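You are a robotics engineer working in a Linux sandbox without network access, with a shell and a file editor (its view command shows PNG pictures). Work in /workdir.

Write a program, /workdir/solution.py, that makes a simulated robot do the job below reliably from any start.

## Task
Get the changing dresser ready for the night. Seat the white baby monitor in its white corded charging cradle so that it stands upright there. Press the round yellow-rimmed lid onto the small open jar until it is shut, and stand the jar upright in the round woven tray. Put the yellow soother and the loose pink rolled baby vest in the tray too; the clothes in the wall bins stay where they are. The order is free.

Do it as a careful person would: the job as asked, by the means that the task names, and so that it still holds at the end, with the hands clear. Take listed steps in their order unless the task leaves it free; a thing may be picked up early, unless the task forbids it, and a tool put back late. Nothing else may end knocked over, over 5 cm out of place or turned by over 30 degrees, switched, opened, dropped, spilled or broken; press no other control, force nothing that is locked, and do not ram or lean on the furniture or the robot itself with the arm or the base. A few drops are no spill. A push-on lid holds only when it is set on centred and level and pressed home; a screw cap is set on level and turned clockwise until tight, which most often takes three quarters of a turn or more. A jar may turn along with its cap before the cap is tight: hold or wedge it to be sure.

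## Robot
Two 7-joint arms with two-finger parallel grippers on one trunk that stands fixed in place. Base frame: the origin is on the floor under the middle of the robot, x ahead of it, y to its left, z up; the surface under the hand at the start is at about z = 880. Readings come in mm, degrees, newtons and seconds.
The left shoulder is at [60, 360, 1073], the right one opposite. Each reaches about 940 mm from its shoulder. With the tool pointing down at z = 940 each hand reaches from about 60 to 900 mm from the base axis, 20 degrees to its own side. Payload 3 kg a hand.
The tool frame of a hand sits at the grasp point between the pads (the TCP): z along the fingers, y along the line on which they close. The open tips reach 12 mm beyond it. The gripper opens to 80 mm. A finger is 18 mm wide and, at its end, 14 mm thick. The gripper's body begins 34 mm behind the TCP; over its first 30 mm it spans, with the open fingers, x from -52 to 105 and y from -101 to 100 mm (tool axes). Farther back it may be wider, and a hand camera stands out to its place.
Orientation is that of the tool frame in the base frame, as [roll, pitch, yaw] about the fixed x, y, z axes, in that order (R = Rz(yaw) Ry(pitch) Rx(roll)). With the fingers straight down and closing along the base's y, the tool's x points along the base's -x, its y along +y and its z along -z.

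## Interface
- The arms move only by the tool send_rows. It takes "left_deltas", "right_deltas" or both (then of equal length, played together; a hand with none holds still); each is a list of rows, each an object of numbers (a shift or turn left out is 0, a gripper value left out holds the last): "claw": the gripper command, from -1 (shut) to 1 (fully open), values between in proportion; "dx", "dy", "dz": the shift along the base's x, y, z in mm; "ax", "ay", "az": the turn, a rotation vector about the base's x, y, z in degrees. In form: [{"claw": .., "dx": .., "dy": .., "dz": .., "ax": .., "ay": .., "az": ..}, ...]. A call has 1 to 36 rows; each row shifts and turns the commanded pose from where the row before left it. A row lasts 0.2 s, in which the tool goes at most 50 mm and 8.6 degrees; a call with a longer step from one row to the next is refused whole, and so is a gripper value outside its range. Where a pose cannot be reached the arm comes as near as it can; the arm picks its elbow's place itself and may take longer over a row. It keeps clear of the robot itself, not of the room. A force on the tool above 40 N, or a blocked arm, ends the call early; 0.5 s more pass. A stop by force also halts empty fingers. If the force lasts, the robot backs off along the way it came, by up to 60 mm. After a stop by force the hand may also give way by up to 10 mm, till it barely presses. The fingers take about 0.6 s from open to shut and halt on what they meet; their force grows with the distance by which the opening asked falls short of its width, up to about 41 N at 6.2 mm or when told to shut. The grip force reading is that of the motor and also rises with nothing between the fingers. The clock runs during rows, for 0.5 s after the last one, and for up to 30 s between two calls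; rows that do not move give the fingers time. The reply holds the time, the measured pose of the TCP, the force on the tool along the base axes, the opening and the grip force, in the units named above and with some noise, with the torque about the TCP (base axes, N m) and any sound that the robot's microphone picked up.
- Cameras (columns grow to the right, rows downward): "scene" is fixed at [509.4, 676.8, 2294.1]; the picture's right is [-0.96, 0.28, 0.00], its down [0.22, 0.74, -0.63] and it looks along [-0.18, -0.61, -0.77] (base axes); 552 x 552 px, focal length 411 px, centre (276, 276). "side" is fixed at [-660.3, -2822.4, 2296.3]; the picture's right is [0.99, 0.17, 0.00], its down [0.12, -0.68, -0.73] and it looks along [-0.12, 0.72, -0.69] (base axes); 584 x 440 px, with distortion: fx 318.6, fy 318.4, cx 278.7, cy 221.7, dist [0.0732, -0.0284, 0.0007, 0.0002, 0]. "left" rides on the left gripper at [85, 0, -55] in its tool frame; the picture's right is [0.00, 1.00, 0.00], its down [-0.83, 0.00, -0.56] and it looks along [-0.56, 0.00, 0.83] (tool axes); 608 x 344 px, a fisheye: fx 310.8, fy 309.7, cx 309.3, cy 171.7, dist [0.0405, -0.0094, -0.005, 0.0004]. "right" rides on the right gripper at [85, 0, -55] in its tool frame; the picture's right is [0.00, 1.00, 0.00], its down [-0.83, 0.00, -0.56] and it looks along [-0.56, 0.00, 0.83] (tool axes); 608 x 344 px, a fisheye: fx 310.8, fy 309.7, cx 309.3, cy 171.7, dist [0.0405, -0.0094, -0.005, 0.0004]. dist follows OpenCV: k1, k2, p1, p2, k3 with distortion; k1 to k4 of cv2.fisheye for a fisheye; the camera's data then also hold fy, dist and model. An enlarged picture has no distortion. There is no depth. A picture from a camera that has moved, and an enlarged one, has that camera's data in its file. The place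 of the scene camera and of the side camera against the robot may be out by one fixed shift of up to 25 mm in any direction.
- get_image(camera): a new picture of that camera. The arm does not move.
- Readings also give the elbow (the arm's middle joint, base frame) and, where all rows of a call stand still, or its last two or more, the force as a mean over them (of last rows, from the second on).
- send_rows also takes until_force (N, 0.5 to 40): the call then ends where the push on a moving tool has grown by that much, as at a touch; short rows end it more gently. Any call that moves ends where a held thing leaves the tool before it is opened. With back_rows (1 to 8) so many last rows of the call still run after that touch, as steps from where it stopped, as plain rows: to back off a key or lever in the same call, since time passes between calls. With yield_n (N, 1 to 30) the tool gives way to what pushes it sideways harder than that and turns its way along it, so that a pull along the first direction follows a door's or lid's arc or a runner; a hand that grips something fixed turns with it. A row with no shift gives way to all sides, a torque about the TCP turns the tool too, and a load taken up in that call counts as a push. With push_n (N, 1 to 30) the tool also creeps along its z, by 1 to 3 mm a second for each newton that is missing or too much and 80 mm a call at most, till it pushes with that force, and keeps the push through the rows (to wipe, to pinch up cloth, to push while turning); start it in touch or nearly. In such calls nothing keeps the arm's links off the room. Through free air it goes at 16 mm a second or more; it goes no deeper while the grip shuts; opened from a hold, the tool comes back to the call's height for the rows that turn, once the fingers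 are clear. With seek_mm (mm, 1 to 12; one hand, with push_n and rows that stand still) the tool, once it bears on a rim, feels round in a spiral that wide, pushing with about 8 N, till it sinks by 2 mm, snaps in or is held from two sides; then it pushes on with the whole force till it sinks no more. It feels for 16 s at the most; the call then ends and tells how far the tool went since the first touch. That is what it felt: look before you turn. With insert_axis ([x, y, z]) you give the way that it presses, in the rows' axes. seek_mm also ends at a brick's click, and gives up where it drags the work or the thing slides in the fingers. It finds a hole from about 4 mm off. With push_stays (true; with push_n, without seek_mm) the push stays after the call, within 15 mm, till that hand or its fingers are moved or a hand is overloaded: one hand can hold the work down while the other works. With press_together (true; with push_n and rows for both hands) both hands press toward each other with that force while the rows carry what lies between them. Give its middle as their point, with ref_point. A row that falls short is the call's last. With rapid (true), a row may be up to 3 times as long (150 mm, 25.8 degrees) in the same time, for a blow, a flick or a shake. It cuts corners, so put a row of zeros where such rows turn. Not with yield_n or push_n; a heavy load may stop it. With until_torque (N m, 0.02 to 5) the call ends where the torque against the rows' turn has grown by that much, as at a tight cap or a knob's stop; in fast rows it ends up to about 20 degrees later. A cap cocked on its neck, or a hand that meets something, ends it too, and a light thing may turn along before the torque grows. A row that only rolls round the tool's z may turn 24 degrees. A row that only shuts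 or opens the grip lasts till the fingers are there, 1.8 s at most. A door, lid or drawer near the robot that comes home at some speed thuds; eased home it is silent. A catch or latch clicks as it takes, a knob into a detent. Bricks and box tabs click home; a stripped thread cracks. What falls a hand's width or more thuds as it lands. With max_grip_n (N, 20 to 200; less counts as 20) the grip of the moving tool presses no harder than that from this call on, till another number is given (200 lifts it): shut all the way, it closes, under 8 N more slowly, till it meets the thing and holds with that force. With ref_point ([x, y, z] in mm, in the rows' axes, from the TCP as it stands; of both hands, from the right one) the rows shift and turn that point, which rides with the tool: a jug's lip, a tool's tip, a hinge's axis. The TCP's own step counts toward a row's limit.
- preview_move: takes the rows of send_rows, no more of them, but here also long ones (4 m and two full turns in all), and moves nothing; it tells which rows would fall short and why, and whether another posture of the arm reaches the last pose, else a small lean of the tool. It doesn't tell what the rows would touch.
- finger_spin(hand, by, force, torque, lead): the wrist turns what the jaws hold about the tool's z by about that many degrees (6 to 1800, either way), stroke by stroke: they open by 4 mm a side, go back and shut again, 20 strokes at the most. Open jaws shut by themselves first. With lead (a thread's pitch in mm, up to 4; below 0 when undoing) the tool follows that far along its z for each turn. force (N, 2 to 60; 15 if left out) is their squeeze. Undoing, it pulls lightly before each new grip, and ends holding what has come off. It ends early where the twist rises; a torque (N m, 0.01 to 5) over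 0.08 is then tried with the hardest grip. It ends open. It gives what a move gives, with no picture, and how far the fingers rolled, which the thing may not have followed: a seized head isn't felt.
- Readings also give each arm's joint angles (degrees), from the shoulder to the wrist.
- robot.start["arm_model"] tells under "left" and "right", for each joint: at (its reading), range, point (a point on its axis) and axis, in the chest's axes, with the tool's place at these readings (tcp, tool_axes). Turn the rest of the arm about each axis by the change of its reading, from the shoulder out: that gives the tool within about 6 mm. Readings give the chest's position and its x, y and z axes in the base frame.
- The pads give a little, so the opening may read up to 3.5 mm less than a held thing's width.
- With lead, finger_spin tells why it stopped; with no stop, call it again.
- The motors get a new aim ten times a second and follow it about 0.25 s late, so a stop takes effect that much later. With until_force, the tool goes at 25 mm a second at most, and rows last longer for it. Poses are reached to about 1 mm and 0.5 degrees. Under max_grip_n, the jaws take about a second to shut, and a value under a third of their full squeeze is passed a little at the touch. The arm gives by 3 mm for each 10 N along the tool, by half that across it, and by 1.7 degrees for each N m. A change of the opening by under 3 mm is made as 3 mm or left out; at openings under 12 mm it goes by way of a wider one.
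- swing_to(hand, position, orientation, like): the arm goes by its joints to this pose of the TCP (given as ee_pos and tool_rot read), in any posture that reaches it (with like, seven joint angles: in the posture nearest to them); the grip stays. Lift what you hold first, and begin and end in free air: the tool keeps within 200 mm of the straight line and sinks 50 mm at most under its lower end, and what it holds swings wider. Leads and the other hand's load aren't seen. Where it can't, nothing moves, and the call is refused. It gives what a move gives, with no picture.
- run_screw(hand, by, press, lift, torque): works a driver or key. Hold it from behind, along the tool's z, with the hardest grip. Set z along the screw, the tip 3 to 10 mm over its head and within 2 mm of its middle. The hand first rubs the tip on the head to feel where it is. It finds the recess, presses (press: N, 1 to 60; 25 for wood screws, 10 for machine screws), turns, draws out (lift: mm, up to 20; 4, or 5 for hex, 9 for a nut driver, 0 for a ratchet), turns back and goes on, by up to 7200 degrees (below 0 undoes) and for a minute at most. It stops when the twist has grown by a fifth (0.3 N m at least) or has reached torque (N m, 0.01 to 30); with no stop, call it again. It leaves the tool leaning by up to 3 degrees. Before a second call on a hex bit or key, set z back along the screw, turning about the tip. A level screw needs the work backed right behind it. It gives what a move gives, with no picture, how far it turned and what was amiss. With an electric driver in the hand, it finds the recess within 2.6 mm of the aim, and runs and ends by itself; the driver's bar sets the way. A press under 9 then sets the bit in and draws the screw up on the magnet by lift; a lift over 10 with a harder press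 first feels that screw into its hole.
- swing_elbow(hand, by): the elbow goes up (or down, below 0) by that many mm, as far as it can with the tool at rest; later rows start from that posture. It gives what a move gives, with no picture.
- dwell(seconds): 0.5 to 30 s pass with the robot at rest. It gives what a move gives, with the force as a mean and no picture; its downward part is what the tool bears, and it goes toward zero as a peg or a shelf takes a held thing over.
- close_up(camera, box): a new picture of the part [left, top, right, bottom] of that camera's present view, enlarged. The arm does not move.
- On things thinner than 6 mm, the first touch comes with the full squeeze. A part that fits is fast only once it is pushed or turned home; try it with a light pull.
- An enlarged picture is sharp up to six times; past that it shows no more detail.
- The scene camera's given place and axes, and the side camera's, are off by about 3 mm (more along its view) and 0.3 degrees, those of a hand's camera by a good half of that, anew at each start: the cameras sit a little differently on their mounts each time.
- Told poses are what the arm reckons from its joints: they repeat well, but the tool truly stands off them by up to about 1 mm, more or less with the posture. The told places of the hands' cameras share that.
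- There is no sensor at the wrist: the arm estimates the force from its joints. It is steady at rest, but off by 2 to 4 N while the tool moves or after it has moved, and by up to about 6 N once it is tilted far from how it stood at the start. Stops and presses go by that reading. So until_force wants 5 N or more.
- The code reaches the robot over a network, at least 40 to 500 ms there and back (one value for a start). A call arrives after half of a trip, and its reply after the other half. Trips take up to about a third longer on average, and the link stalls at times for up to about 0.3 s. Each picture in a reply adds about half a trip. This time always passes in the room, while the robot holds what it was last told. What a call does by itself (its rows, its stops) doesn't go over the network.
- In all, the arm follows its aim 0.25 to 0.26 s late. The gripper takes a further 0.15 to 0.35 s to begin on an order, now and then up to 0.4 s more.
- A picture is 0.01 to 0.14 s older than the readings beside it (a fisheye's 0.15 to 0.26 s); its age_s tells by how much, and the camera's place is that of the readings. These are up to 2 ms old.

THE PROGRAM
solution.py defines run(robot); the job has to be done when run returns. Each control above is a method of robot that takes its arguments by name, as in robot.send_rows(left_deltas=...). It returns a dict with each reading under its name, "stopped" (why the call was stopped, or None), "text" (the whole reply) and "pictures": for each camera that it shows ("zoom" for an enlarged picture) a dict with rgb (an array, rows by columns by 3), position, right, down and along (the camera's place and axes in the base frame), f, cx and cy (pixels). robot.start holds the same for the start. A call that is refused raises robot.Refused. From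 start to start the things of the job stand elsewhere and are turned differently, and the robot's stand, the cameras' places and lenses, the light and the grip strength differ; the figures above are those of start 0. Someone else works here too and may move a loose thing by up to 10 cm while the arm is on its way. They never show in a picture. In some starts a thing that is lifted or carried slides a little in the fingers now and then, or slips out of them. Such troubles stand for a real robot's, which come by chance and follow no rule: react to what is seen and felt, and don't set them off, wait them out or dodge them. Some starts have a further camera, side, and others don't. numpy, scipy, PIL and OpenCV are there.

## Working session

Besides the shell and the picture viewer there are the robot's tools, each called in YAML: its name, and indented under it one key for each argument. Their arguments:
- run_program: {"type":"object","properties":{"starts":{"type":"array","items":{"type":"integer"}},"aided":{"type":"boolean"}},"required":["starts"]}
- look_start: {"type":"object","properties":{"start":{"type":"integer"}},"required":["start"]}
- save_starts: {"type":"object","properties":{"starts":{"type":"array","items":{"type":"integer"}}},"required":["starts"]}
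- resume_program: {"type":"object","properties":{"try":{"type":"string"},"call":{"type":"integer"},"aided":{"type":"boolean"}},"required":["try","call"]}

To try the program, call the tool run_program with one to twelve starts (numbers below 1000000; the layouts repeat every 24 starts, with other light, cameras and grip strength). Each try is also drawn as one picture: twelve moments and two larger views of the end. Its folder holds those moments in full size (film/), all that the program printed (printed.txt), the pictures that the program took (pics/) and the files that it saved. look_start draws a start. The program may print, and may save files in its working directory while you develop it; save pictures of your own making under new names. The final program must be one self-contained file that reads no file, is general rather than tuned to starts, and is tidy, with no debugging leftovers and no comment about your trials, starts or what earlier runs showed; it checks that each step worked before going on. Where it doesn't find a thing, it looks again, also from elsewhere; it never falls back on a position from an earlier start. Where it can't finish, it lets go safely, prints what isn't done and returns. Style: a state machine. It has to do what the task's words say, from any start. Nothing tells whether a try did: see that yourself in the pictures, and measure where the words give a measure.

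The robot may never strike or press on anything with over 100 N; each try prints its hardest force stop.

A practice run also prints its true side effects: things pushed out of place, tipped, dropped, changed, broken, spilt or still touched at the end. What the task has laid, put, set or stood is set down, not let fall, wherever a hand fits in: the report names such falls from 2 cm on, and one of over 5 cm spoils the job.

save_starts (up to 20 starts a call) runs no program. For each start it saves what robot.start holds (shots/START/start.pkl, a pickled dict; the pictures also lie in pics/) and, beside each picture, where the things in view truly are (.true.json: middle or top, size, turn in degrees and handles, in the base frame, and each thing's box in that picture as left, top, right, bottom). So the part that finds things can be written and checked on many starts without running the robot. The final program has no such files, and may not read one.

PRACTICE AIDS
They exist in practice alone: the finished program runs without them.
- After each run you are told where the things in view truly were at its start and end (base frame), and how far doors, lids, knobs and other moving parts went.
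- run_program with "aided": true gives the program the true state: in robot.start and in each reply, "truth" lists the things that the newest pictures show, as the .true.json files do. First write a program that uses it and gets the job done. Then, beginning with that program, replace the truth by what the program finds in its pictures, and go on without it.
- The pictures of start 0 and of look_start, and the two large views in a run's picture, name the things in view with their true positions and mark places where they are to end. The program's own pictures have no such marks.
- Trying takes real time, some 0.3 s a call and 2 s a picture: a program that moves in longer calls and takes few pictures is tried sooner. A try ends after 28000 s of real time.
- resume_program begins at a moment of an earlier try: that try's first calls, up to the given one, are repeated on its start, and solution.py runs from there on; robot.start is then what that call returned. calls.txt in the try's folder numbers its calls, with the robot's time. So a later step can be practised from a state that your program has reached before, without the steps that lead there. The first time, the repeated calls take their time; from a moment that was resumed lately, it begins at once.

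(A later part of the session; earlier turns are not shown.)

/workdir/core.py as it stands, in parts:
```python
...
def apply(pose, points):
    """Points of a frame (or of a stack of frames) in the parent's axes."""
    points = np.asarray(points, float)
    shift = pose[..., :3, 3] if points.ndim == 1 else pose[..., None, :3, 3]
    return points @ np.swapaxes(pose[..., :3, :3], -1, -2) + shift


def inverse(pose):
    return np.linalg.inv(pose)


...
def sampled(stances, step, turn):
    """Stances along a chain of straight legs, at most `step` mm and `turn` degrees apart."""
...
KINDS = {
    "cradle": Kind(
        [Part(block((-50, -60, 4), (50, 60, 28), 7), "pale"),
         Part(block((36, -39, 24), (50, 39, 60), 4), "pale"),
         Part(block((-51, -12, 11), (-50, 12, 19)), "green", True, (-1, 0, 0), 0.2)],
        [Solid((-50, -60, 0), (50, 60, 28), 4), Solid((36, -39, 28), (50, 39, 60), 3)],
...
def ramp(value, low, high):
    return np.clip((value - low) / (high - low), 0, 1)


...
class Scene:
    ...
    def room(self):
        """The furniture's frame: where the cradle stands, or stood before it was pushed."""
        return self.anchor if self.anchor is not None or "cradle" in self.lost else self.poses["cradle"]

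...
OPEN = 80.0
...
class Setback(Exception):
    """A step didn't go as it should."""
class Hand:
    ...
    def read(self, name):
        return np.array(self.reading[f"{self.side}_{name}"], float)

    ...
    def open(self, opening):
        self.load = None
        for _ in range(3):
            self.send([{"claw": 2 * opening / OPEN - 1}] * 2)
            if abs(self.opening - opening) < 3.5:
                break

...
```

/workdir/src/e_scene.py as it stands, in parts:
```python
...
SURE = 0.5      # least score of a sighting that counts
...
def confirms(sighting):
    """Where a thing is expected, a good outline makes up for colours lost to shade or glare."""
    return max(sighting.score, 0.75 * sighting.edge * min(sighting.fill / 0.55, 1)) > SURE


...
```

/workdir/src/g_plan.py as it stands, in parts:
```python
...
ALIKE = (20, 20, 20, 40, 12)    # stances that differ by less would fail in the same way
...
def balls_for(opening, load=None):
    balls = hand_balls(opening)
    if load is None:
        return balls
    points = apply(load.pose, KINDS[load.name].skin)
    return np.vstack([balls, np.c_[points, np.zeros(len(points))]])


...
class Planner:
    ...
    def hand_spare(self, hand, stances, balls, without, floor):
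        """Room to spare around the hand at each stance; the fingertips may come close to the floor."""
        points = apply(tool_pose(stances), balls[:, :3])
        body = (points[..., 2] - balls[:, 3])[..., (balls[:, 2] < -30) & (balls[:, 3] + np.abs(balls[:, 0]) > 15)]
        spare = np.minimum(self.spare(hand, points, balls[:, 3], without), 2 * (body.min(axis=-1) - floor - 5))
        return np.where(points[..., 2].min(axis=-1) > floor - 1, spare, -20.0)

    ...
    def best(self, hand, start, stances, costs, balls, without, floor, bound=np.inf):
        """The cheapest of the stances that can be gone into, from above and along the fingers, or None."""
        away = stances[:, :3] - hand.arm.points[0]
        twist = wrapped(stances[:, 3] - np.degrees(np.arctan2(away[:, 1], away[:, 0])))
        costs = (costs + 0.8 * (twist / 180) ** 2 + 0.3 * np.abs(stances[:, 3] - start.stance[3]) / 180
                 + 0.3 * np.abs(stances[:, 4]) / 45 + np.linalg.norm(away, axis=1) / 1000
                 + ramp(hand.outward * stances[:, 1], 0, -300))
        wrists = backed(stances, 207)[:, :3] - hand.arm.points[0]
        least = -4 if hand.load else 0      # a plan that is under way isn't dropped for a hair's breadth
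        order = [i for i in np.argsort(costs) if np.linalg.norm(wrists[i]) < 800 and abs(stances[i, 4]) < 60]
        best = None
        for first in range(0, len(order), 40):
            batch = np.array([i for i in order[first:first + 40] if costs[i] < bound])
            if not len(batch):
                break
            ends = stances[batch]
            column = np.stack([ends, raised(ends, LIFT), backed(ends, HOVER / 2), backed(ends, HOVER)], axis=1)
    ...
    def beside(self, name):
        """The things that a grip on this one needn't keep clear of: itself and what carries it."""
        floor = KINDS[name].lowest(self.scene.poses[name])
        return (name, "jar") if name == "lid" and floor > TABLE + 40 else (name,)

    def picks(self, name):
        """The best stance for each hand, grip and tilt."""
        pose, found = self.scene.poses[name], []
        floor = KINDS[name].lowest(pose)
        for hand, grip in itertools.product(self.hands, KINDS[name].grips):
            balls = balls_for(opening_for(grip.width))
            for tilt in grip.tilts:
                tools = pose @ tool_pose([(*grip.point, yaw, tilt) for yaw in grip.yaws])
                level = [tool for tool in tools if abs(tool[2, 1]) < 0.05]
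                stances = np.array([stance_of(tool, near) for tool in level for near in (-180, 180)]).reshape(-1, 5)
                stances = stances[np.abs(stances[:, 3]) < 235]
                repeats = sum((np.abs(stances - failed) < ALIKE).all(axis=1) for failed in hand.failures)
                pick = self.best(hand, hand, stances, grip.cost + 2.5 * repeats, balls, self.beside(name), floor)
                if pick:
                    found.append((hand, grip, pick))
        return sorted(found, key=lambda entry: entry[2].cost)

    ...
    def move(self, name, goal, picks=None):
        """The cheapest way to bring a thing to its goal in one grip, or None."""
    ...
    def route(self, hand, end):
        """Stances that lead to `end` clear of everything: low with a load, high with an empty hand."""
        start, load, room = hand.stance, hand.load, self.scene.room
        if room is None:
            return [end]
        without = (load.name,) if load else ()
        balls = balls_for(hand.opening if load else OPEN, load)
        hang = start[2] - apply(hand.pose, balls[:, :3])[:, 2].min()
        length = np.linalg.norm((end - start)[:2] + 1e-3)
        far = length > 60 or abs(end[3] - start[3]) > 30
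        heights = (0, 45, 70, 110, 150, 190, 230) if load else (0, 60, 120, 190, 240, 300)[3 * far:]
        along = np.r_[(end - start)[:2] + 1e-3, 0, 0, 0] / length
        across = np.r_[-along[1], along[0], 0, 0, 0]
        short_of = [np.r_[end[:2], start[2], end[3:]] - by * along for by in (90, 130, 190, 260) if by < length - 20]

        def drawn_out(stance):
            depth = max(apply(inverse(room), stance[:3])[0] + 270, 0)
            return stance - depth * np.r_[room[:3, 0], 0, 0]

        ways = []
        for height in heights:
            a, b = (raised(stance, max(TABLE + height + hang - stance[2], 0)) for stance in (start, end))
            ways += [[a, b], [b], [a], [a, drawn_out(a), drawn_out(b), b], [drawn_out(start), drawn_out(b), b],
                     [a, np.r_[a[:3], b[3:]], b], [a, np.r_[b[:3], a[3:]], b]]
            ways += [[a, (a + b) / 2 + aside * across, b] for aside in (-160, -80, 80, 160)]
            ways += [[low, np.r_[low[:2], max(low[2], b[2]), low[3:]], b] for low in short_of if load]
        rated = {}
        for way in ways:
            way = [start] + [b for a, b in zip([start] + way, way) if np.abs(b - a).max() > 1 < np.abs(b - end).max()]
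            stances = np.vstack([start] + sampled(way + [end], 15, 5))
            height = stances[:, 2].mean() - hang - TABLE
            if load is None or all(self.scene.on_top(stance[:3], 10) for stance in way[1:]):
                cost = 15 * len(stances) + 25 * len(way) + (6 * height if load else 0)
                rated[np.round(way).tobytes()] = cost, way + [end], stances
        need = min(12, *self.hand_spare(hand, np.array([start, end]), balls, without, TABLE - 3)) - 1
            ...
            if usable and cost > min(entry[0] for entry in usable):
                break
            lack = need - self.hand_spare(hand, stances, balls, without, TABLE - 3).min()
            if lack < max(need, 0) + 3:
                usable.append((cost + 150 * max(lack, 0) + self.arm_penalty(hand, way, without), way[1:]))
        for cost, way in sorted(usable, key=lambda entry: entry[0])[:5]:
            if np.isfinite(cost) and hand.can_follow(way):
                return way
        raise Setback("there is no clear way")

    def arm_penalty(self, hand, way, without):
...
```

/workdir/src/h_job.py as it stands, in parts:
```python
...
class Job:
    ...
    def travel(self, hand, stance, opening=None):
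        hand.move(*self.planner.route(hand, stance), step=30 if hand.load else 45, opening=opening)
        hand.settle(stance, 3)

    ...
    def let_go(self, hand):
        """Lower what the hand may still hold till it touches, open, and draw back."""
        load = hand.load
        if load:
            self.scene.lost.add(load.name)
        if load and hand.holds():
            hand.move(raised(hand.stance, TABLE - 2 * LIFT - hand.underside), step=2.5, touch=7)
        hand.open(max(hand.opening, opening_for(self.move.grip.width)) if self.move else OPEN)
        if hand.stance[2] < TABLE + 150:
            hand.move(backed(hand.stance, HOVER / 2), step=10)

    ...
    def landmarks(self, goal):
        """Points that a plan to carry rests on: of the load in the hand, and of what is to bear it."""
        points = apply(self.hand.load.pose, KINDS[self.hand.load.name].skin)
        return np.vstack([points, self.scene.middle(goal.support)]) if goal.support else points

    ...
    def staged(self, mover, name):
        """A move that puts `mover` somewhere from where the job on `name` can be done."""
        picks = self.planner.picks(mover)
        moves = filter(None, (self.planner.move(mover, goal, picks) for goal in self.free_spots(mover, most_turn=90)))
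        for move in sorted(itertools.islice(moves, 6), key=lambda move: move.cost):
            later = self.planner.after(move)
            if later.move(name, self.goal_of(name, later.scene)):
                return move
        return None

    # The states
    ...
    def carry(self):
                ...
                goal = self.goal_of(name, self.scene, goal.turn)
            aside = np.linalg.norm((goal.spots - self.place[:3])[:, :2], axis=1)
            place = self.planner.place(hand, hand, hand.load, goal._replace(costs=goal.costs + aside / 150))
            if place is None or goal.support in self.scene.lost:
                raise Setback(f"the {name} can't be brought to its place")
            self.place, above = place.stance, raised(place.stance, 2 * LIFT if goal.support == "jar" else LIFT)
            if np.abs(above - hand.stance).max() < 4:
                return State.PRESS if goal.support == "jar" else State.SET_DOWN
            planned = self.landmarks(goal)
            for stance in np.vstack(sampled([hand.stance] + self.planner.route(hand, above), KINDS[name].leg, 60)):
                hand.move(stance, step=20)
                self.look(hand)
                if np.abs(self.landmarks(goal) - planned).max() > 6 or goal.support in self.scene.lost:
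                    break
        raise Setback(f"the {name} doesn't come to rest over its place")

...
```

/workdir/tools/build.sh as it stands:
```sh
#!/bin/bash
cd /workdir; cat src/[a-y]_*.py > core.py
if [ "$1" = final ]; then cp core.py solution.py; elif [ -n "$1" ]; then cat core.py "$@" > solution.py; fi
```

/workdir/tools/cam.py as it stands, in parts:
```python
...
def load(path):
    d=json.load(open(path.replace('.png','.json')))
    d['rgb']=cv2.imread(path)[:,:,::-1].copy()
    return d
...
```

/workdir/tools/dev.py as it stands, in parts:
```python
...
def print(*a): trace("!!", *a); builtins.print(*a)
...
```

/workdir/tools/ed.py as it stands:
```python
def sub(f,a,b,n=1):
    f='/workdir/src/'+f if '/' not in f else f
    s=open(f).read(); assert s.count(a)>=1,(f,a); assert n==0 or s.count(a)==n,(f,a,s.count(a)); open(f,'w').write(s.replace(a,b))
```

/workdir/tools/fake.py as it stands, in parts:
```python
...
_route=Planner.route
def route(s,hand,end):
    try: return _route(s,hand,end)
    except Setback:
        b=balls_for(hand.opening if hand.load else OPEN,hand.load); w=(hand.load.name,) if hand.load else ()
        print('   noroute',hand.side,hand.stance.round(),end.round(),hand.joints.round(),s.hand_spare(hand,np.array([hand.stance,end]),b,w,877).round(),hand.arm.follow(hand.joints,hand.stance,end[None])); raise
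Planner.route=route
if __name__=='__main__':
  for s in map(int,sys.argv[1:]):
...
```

```bash
cd /workdir && python3 - <<'E'
import sys; sys.path.insert(0,'tools')
from ed import sub
sub('g_plan.py','''heights = (0, 45, 70, 110,''','''heights = (0, 42, 58, 76, 110,''')
sub('g_plan.py','''            ways += [[low, np.r_[low[:2], max(low[2], b[2]), low[3:]], b] for low in short_of if load]
''','''            if load:
                ways += [[low, np.r_[low[:2], max(low[2], b[2]), low[3:]], b] for low in short_of]
                ways += [[a, b - by * inward] for by in (40, 80)] + [[a, drawn_out(a), drawn_out(b), b - 60 * inward]]
''')
sub('g_plan.py','''        def drawn_out(stance):
            depth = max(apply(inverse(room), stance[:3])[0] + 270, 0)
            return stance - depth * np.r_[room[:3, 0], 0, 0]
''','''        def drawn_out(stance):
            return stance - max(apply(inverse(room), stance[:3])[0] + 270, 0) * inward
''')
sub('g_plan.py','''        across = np.r_[-along[1], along[0], 0, 0, 0]
''','''        across, inward = np.r_[-along[1], along[0], 0, 0, 0], np.r_[room[:3, 0], 0, 0]
''')
sub('g_plan.py','''                repeats = sum((np.abs(stances - failed) < ALIKE).all(axis=1) for failed in hand.failures)
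                pick = self.best(hand, hand, stances, grip.cost + 2.5 * repeats, balls, self.beside(name), floor)
''','''                pick = self.best(hand, hand, stances, grip.cost, balls, self.beside(name), floor)
''')
sub('g_plan.py','''                 + ramp(hand.outward * stances[:, 1], 0, -300))
''','''                 + ramp(hand.outward * stances[:, 1], 0, -300)
                 + 2.5 * sum((np.abs(stances - failed) < ALIKE).all(axis=1) for failed in hand.failures))
''')
sub('h_job.py','''            planned = self.landmarks(goal)
            for stance in np.vstack(sampled([hand.stance] + self.planner.route(hand, above), KINDS[name].leg, 60)):
''','''            planned, way = self.landmarks(goal), self.planner.route(hand, above)
            if way is None:
                hand.failures.append(self.place)
                continue
            for stance in np.vstack(sampled([hand.stance] + way, KINDS[name].leg, 60)):
''')
sub('h_job.py','''        hand.move(*self.planner.route(hand, stance), step=30 if hand.load else 45, opening=opening)
''','''        way = self.planner.route(hand, stance)
        if way is None:
            raise Setback("there is no clear way")
        hand.move(*way, opening=opening)
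''')
sub('g_plan.py','''        raise Setback("there is no clear way")
''','''        return None
''')
sub('g_plan.py','''"""Stances that lead to `end` clear of everything: low with a load, high with an empty hand."""''','''"""Stances that lead to `end` clear of everything, low with a load and high without; or None."""''')
sub('h_job.py','''raise Setback(f"the {name} doesn't come to rest over its place")''','''raise Setback(f"the {name} doesn't get over its place")''')
s=open('tools/fake.py').read()
a=s.index('def route(s,hand,end):'); b=s.index('Planner.route=route')
s=s[:a]+'''def route(s,hand,end):
    w=_route(s,hand,end)
    if w is None:
        b=balls_for(hand.opening if hand.load else OPEN,hand.load); w_=(hand.load.name,) if hand.load else ()
        print('   noroute',hand.side,hand.stance.round(),end.round(),s.hand_spare(hand,np.array([hand.stance,end]),b,w_,877).round())
    return w
'''+s[b:]
open('tools/fake.py','w').write(s)
E
cat > tools/fk.sh <<'E'
#!/bin/bash
cd /workdir/tools; export OMP_NUM_THREADS=1
timeout 560 python3 fake.py 0 2 4 6 8 10 12 14 16 18 20 22 > /tmp/f1.txt 2>&1 &
timeout 560 python3 fake.py 1 3 5 7 9 11 13 15 17 19 21 23 > /tmp/f2.txt 2>&1; wait
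cat /tmp/f1.txt /tmp/f2.txt | grep -v "cost [0-6]\.[0-9] .*\]  [0-9]" | sed 's/[0-9.]*s \[.*//' | cut -c1-110 | tr '\n' '~' | sed 's/~  sim/ sim/g' | tr '~' '\n' | grep -v "^start [0-9]* sim"
E
chmod +x tools/fk.sh; tools/build.sh; tools/fk.sh
```

```text
start 0
  monitor  left   cost 2.5 w34 [677  53 976  65  22] -> [485  81 976 -93  22] STAGE 
  monitor  left   cost 10.2 w66 [484  73 977  -3  45] -> [ 842  197 1005   -3   45]   sim 202s calls 100 pics 72 cpu 10
start 8
  jar      left   cost 1.8 w62 [310 336 910 -10 -15] -> [475  59 910 -10 -15] STAGE  sim 199s calls 96 pics 67 cpu 16
start 10
     SWING sim 198s calls 94 pics 70 cpu 10
start 16
     SWING
  jar      left   cost 1.8 w62 [703  75 910 -25  15] -> [409   7 910  -5  15] STAGE  sim 214s calls 100 pics 71 cpu 19
start 20
  jar      left   cost 1.7 w62 [313 310 910  -9 -15] -> [467 119 910  -9 -15] STAGE  sim 188s calls 90 pics 61 cpu 12
start 1
  monitor  left   cost 7.0 w66 [627 -64 977   7  45] -> [ 435  -32  977 -135   45] STAGE 
     SWING sim 218s calls 103 pics 75 cpu 17
start 11
  vest     right  cost 7.4 w48 [333 -72 904  -5  30] -> [ 693 -256  910   55   30]  
  jar      right  cost 3.1 w62 [644  39 910 211 -15] -> [363 -99 910  71 -15] STAGE 
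  monitor  right  cost 2.7 w34 [513  19 976  61  22] -> [555 -31 976 -43  22] STAGE  sim 237s calls 112 pics 80 cpu 14
start 15
  vest     right  cost 7.3 w48 [ 328 -318  904  -83   15] -> [ 597 -364  910  -43   15]   sim 171s calls 82 pics 58 cpu 9
start 17
  jar      left   cost 1.8 w62 [862 315 910 -62  15] -> [513  31 910 -62  15] STAGE 
  monitor  right  cost 4.3 w34 [695  14 976 -42 -22] -> [503 -70 976  85 -22] STAGE 
  monitor  left   cost 9.3 w66 [502 -78 977  -5  45] -> [ 880  197 1005   -5   45]   sim 255s calls 119 pics 85 cpu 17
```

```bash
cd /workdir/tools && export OMP_NUM_THREADS=1; time timeout 560 python3 ev.py -v $(ls -d ../runs/00[89]_start* | sed 's/.*\/00//; s/_start/./') | cut -c1-230; python3 - <<'E'
import pickle,numpy as np
R=pickle.load(open('/tmp/ev.pkl','rb'))
cf=lambda f,e,v,s:max(s,.75*e*min(1,f/.55))
for x in R:
    if x['pos'] and cf(*x['s'])<.56 : print('miss',x['name'],x['r'],x['n'],np.round(x['s'],2),round(x['d']),np.round(x['err'],1))
for x in R:
    if not x['pos'] and cf(*x['s'])>.42 and x['s'][2]>.2: print('false',x['name'],x['r'],x['n'],np.round(x['s'],2),round(x['d']),round(x['off']))
E
```

```text
cradle   pos 195 pct1/5/50 [0.76 0.82 0.89] <SURE 0 near93 min 0.70 bias [-0.35  0.09] sd [1.53 0.97] far [0.62 0.23] [1.66 1.04] | neg 0 [0. 0. 0.] >SURE 0
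   low 9.34:146(0.70 v0.4 d177 e36) 8.8:22(0.76 v0.4 d168 e51) 9.8:22(0.76 v0.4 d168 e51) 8.7:22(0.80 v0.4 d174 e51) 9.19:22(0.81 v0.3 d168 e53)
   neg
tray     pos 422 pct1/5/50 [0.51 0.6  0.81] <SURE 3 near45 min 0.51 bias [-2.22  0.28] sd [0.77 0.91] far [1.97 0.28] [3.28 1.45] | neg 421 [0.35 0.43 0.49] >SURE 0
   low 9.8:230(0.43 v0.7 d766 e29) 9.19:137(0.45 v0.5 d751 e30) 8.14:123(0.46 v0.3 d276 e28) 8.16:215(0.50 v0.4 d680 e34) 8.15:52(0.51 v0.8 d206 e39)
   neg 9.41:125(0.49 v0.5 d221 o33) 9.18:208(0.45 v0.4 d730 o53) 8.15:45(0.44 v0.5 d244 o32) 8.12:32(0.43 v0.6 d708 o57)
jar      pos 270 pct1/5/50 [0.53 0.81 0.91] <SURE 2 near101 min 0.80 bias [-0.55 -0.  ] sd [0.64 0.6 ] far [-0.14 -0.39] [1.84 1.29] | neg 337 [0.28 0.56 0.77] >SURE 5
   low 9.21:22(0.46 v1.0 d344 e22) 9.21:26(0.47 v1.0 d390 e25) 9.19:26(0.52 v1.0 d427 e23) 9.19:19(0.54 v1.0 d305 e22) 8.16:126(0.65 v0.4 d299 e25)
   neg 8.16:64(0.77 v0.3 d293 o24) 8.9:37(0.71 v0.4 d79 o31) 9.17:63(0.60 v0.5 d128 o33) 9.40:91(0.59 v0.5 d101 o95)
lid      pos 163 pct1/5/50 [0.7  0.77 0.91] <SURE 0 near93 min 0.59 bias [-0.69  0.05] sd [0.55 0.48] far [-0.66 -0.83] [1.25 1.03] | neg 245 [0.04 0.12 0.22] >SURE 0
   low 9.20:107(0.59 v1.0 d108 e37) 8.10:0(0.70 v0.6 d563 e44) 8.13:19(0.70 v0.2 d321 e25) 8.8:0(0.71 v0.5 d509 e42) 9.8:0(0.71 v0.5 d509 e42)
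   neg 9.23:63(0.22 v0.8 d203 o14) 9.20:85(0.15 v0.5 d234 o25) 8.17:116(0.12 v1.0 d131 o14) 9.20:57(0.12 v0.8 d292 o20)
shut jar pos 329 pct1/5/50 [0.36 0.54 0.79] <SURE 14 near150 min 0.37 bias [-0.01 -0.15] sd [0.86 0.53] far [ 0.04 -0.97] [1.93 1.65] | neg 527 [0.06 0.32 0.79] >SURE 1
   low 9.40:169(0.35 v0.3 d694 e32) 9.21:107(0.36 v0.2 d563 e42) 8.8:119(0.36 v0.5 d660 e35) 8.8:155(0.36 v0.6 d659 e35) 9.23:200(0.37 v1.0 d154 e21)
   neg 9.23:167(0.79 v0.9 d120 o12) 9.23:178(0.46 v0.8 d121 o70) 9.23:117(0.42 v0.7 d99 o35) 9.8:139(0.40 v0.8 d127 o99)
monitor  pos 325 pct1/5/50 [0.26 0.46 0.87] <SURE 19 near138 min 0.19 bias [0.39 0.08] sd [1.21 0.68] far [ 0.03 -0.58] [1.69 1.33] | neg 508 [0.3  0.63 0.68] >SURE 16
   low 9.34:115(0.19 v0.5 d148 e30) 9.34:125(0.20 v0.5 d147 e31) 8.10:114(0.26 v0.6 d181 e37) 9.34:113(0.26 v0.6 d177 e37) 8.10:98(0.28 v0.3 d253 e24)
   neg 9.41:5(0.68 v0.5 d466 o28) 9.17:169(0.66 v0.4 d102 o44) 9.41:114(0.65 v0.3 d285 o37) 9.23:63(0.65 v0.5 d128 o38)
soother  pos 544 pct1/5/50 [0.15 0.63 0.86] <SURE 19 near191 min 0.26 bias [-0.06 -0.13] sd [0.72 0.67] far [ 0.05 -0.64] [2.41 1.48] | neg 832 [0.16 0.24 0.62] >SURE 1
   low 8.9:26(0.08 v0.9 d438 e26) 8.14:26(0.10 v0.9 d401 e28) 9.20:8(0.12 v0.2 d362 e26) 8.12:22(0.12 v0.6 d359 e28) 8.12:29(0.14 v0.8 d365 e29)
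   neg 8.13:33(0.62 v0.1 d266 o25) 9.21:136(0.50 v0.5 d675 o30) 8.15:10(0.35 v0.4 d230 o25) 9.34:130(0.33 v0.2 d742 o30)
vest     pos 529 pct1/5/50 [0.69 0.79 0.9 ] <SURE 2 near209 min 0.48 bias [-0.91  0.11] sd [1.63 0.91] far [-1.68 -1.12] [2.35 1.56] | neg 691 [0.2  0.39 0.59] >SURE 2
   low 8.17:14(0.48 v0.8 d103 e32) 9.17:14(0.48 v0.8 d104 e31) 8.11:153(0.50 v0.3 d686 e33) 9.34:37(0.68 v1.0 d153 e55) 9.23:12(0.68 v1.0 d128 e46)
   neg 9.40:135(0.59 v0.6 d314 o19) 8.9:79(0.55 v0.6 d505 o29) 9.20:148(0.45 v1.0 d118 o12) 9.19:100(0.42 v0.8 d83 o11)
miss monitor 8.10 73 [0.82 0.48 0.27 0.43] 327 [1.8 1.4]
miss monitor 8.10 98 [0.68 0.43 0.29 0.28] 253 [2.3 1.3]
miss monitor 8.10 105 [0.78 0.45 0.43 0.38] 322 [1.3 0.5]
miss vest 8.11 153 [1.   0.29 0.3  0.5 ] 686 [-1.7 -1.8]
miss soother 8.12 22 [0.42 0.58 0.58 0.12] 359 [-0.4 -0.5]
miss soother 8.12 29 [0.43 0.61 0.81 0.14] 365 [-0.7 -0.6]
miss shut jar 8.12 133 [0.85 0.64 0.98 0.54] 222 [-0.2  0. ]
miss shut jar 8.12 137 [0.85 0.66 0.66 0.55] 174 [ 0.  -0.2]
miss shut jar 8.12 141 [0.86 0.58 0.78 0.52] 186 [0.1 0.1]
miss soother 8.12 186 [0.95 0.27 0.42 0.44] 760 [-2.2 -1.1]
miss soother 8.13 12 [0.59 0.66 0.83 0.26] 187 [ 0.6 -0.8]
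miss soother 8.13 16 [0.61 0.59 0.83 0.26] 201 [ 1.  -0.6]
miss soother 8.14 26 [0.41 0.39 0.88 0.1 ] 401 [ 1.4 -1.7]
miss tray 8.14 133 [0.84 0.65 0.83 0.54] 719 [ 0.1 -2.2]
miss soother 8.16 112 [1.   0.02 0.2  0.31] 345 [0.2 1.3]
miss soother 8.16 136 [1.   0.06 0.19 0.34] 270 [0.5 1.1]
miss tray 8.7 140 [0.83 0.68 0.61 0.54] 719 [-0.1  0.3]
miss soother 8.8 0 [0.71 0.7  0.82 0.4 ] 506 [-0.9  2.2]
miss soother 8.9 26 [0.39 0.28 0.88 0.08] 438 [-2.6 -1.3]
miss shut jar 8.9 134 [0.83 0.7  0.7  0.55] 705 [ 0.7 -4.2]
miss soother 8.9 134 [0.97 0.38 0.27 0.53] 745 [ 0.4 -0.1]
miss soother 9.17 150 [0.9  0.5  0.24 0.52] 376 [1.9 3. ]
miss monitor 9.18 123 [0.72 0.74 0.37 0.43] 490 [ 1.5 -1.5]
miss monitor 9.18 165 [0.79 0.74 0.32 0.52] 491 [-0.5 -1.2]
miss soother 9.18 171 [0.78 0.72 0.29 0.49] 506 [0.2 0.4]
miss monitor 9.18 224 [0.71 0.74 0.36 0.41] 491 [ 1.1 -1.2]
miss soother 9.18 224 [0.99 0.13 0.32 0.39] 631 [-1.7 -1.6]
miss monitor 9.18 255 [0.7  0.74 0.35 0.4 ] 491 [ 1.4 -1.2]
miss soother 9.18 255 [1.   0.19 0.31 0.43] 631 [-2.2  0.8]
miss jar 9.19 19 [0.92 0.48 1.   0.54] 305 [-2.3  0.6]
miss jar 9.19 26 [0.91 0.47 1.   0.52] 427 [-3.1 -0.7]
miss tray 9.19 137 [0.75 0.7  0.54 0.45] 751 [4.7 1. ]
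miss soother 9.20 8 [0.42 0.5  0.19 0.12] 362 [-5.9 -1.9]
miss soother 9.20 23 [0.52 0.56 0.87 0.19] 394 [-3.3 -0.9]
miss jar 9.21 22 [0.84 0.5  1.   0.46] 344 [1.4 0.2]
miss jar 9.21 26 [0.85 0.5  1.   0.47] 390 [3.5 0.1]
miss shut jar 9.21 107 [0.97 0.65 0.25 0.36] 563 [-3.3  0.2]
miss shut jar 9.23 202 [0.78 0.58 0.78 0.43] 127 [4.2 0.8]
miss monitor 9.34 115 [0.49 0.69 0.51 0.19] 148 [-1.   0.6]
miss monitor 9.34 125 [0.5  0.71 0.51 0.2 ] 147 [-0.8  0.7]
miss monitor 9.34 153 [0.74 0.74 0.32 0.45] 159 [-0.2 -0.7]
miss soother 9.36 22 [0.44 0.68 0.59 0.15] 362 [-0.5 -0.6]
miss soother 9.36 30 [0.44 0.7  0.76 0.16] 368 [-1.  -0.3]
miss monitor 9.36 142 [0.86 0.59 0.28 0.53] 551 [-0.3 -1.5]
miss monitor 9.36 174 [0.89 0.53 0.2  0.53] 551 [-0.1 -1.4]
miss monitor 9.36 206 [0.88 0.59 0.28 0.55] 551 [ 0.  -1.2]
miss shut jar 9.40 169 [0.86 0.58 0.3  0.35] 694 [ 2.1 -4.5]
miss soother 9.8 0 [0.71 0.7  0.82 0.4 ] 506 [-0.9  2.2]
miss tray 9.8 230 [0.74 0.67 0.72 0.43] 766 [7.3 1.5]
false monitor 8.10 105 [0.8  0.53 0.36 0.42] 322 19
false monitor 8.10 125 [0.93 0.61 0.41 0.63] 131 27
false monitor 8.10 127 [1.   0.48 0.36 0.63] 101 43
false jar 8.12 22 [0.93 0.3  0.47 0.44] 168 25
false tray 8.12 32 [0.96 0.24 0.6  0.43] 708 57
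false jar 8.13 44 [0.95 0.29 0.47 0.46] 170 24
false soother 8.15 10 [0.71 0.56 0.39 0.35] 230 25
false tray 8.15 45 [0.97 0.23 0.46 0.44] 244 32
false jar 8.16 22 [0.94 0.37 0.31 0.49] 366 22
false jar 8.16 64 [0.97 0.74 0.32 0.77] 293 24
false monitor 8.16 64 [0.93 0.45 0.25 0.53] 319 38
false monitor 8.16 92 [1.   0.34 0.44 0.54] 101 102
false jar 8.16 138 [0.87 0.38 0.94 0.43] 128 42
false jar 8.16 174 [0.95 0.31 0.43 0.47] 173 24
false monitor 8.17 111 [0.99 0.44 0.44 0.59] 479 22
false jar 8.5 22 [0.95 0.32 0.44 0.47] 173 25
false monitor 8.9 12 [1.   0.42 0.6  0.59] 118 40
false soother 8.9 12 [0.56 0.63 0.38 0.23] 159 48
false jar 8.9 37 [0.97 0.65 0.44 0.71] 79 31
false vest 8.9 79 [0.99 0.37 0.62 0.55] 505 29
false jar 9.17 63 [0.99 0.45 0.46 0.6 ] 128 33
false monitor 9.17 169 [1.   0.52 0.45 0.66] 102 44
false jar 9.18 160 [0.82 0.69 0.63 0.26] 494 54
false tray 9.18 208 [0.96 0.27 0.4  0.45] 730 53
false monitor 9.18 230 [0.71 0.56 0.34 0.32] 423 26
false tray 9.19 56 [0.95 0.25 0.58 0.43] 750 38
false monitor 9.20 12 [1.   0.34 0.55 0.54] 118 90
false vest 9.20 148 [0.86 0.44 0.98 0.45] 118 12
false soother 9.21 136 [0.94 0.37 0.5  0.5 ] 675 30
false monitor 9.22 92 [1.   0.34 0.66 0.53] 120 38
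false monitor 9.23 63 [1.   0.5  0.5  0.65] 128 38
false shut jar 9.23 117 [0.86 0.39 0.66 0.42] 99 35
false shut jar 9.23 167 [0.98 0.74 0.94 0.79] 120 12
false shut jar 9.23 178 [0.99 0.25 0.84 0.46] 121 70
false monitor 9.36 83 [0.97 0.34 0.34 0.51] 533 63
false monitor 9.36 117 [0.98 0.4  0.5  0.56] 114 56
false monitor 9.36 174 [0.73 0.59 0.28 0.35] 551 27
false jar 9.40 34 [0.84 0.6  0.32 0.51] 215 54
false monitor 9.40 67 [0.89 0.34 0.37 0.42] 116 32
false jar 9.40 91 [0.99 0.44 0.46 0.59] 101 95
false vest 9.40 135 [0.93 0.54 0.61 0.59] 314 19
false monitor 9.41 5 [0.99 0.57 0.54 0.68] 466 28
false monitor 9.41 114 [0.99 0.52 0.28 0.65] 285 37
false tray 9.41 125 [0.97 0.32 0.5  0.49] 221 33
false monitor 9.41 169 [1.   0.47 0.43 0.63] 103 48
false monitor 9.8 235 [0.85 0.58 0.36 0.51] 564 29
real	1m39.233s
user	3m10.860s
sys	0m2.313s
```

```bash
cd /workdir/tools && python3 - <<'E'
import pickle,numpy as np
R=pickle.load(open('/tmp/ev.pkl','rb'))
from collections import Counter
print([ (x['name'],x['r'],x['n'],np.round(x['s'][:3],2).tolist(),round(x['d'])) for x in R if x['pos'] and x['d']<230 and x['s'][1]<.62])
rules={'old':lambda f,e,v,s:max(s,.75*e*min(1,f/.55))>.5,'A':lambda f,e,v,s:s>.5 or e>.64 and f>.4,'B':lambda f,e,v,s:s>.5 and e>.5 or e>.64 and f>.4,'C':lambda f,e,v,s:s>.5 and e>.55 or e>.64 and f>.4}
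for k,r in rules.items():
  for lo,hi in((0,230),(230,2000)):
    X=[x for x in R if lo<=x['d']<hi and x['s'][2]>.2]
    print(k,lo,'miss',dict(Counter(x['name'] for x in X if x['pos'] and not r(*x['s']))),'false',dict(Counter(x['name'] for x in X if not x['pos'] and r(*x['s']))))
E
```

```text
[('shut jar', '8.12', 141, [0.86, 0.58, 0.78], 186), ('soother', '8.13', 16, [0.61, 0.59, 0.83], 201), ('vest', '8.15', 71, [0.97, 0.62, 0.23], 186), ('monitor', '8.5', 111, [0.93, 0.61, 0.63], 181), ('monitor', '8.5', 115, [0.95, 0.61, 0.41], 119), ('shut jar', '9.23', 202, [0.78, 0.58, 0.78], 127), ('monitor', '9.34', 137, [0.96, 0.53, 0.51], 131), ('cradle', '9.34', 146, [1.0, 0.57, 0.35], 177)]
old 0 miss {'soother': 2, 'shut jar': 1, 'monitor': 2} false {'monitor': 10, 'jar': 4, 'shut jar': 1}
old 230 miss {'monitor': 3, 'soother': 10, 'jar': 2, 'shut jar': 2} false {'jar': 2, 'monitor': 6, 'vest': 2}
A 0 miss {'soother': 1, 'shut jar': 1} false {'monitor': 10, 'jar': 4, 'shut jar': 1}
A 230 miss {'monitor': 3, 'soother': 8, 'jar': 2, 'shut jar': 1} false {'jar': 2, 'monitor': 6, 'vest': 2}
B 0 miss {'soother': 1, 'shut jar': 1} false {'monitor': 2, 'jar': 2, 'shut jar': 1}
B 230 miss {'monitor': 3, 'vest': 1, 'soother': 11, 'jar': 4, 'shut jar': 1} false {'jar': 2, 'vest': 1, 'monitor': 3}
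C 0 miss {'soother': 1, 'shut jar': 1, 'monitor': 1} false {'monitor': 1, 'jar': 2, 'shut jar': 1}
C 230 miss {'monitor': 3, 'vest': 1, 'soother': 12, 'jar': 4, 'shut jar': 1} false {'jar': 2, 'monitor': 2}
```

```bash
cd /workdir && python3 - <<'E'
import sys; sys.path.insert(0,'tools')
from ed import sub
sub('e_scene.py','''    return max(sighting.score, 0.75 * sighting.edge * min(sighting.fill / 0.55, 1)) > SURE
''','''    return sighting.score > SURE and sighting.edge > 0.5 or sighting.edge > 0.64 and sighting.fill > 0.4
''')
E
tools/build.sh tools/dev.py; python3 -c "import solution"
```

```text
(no output)
```

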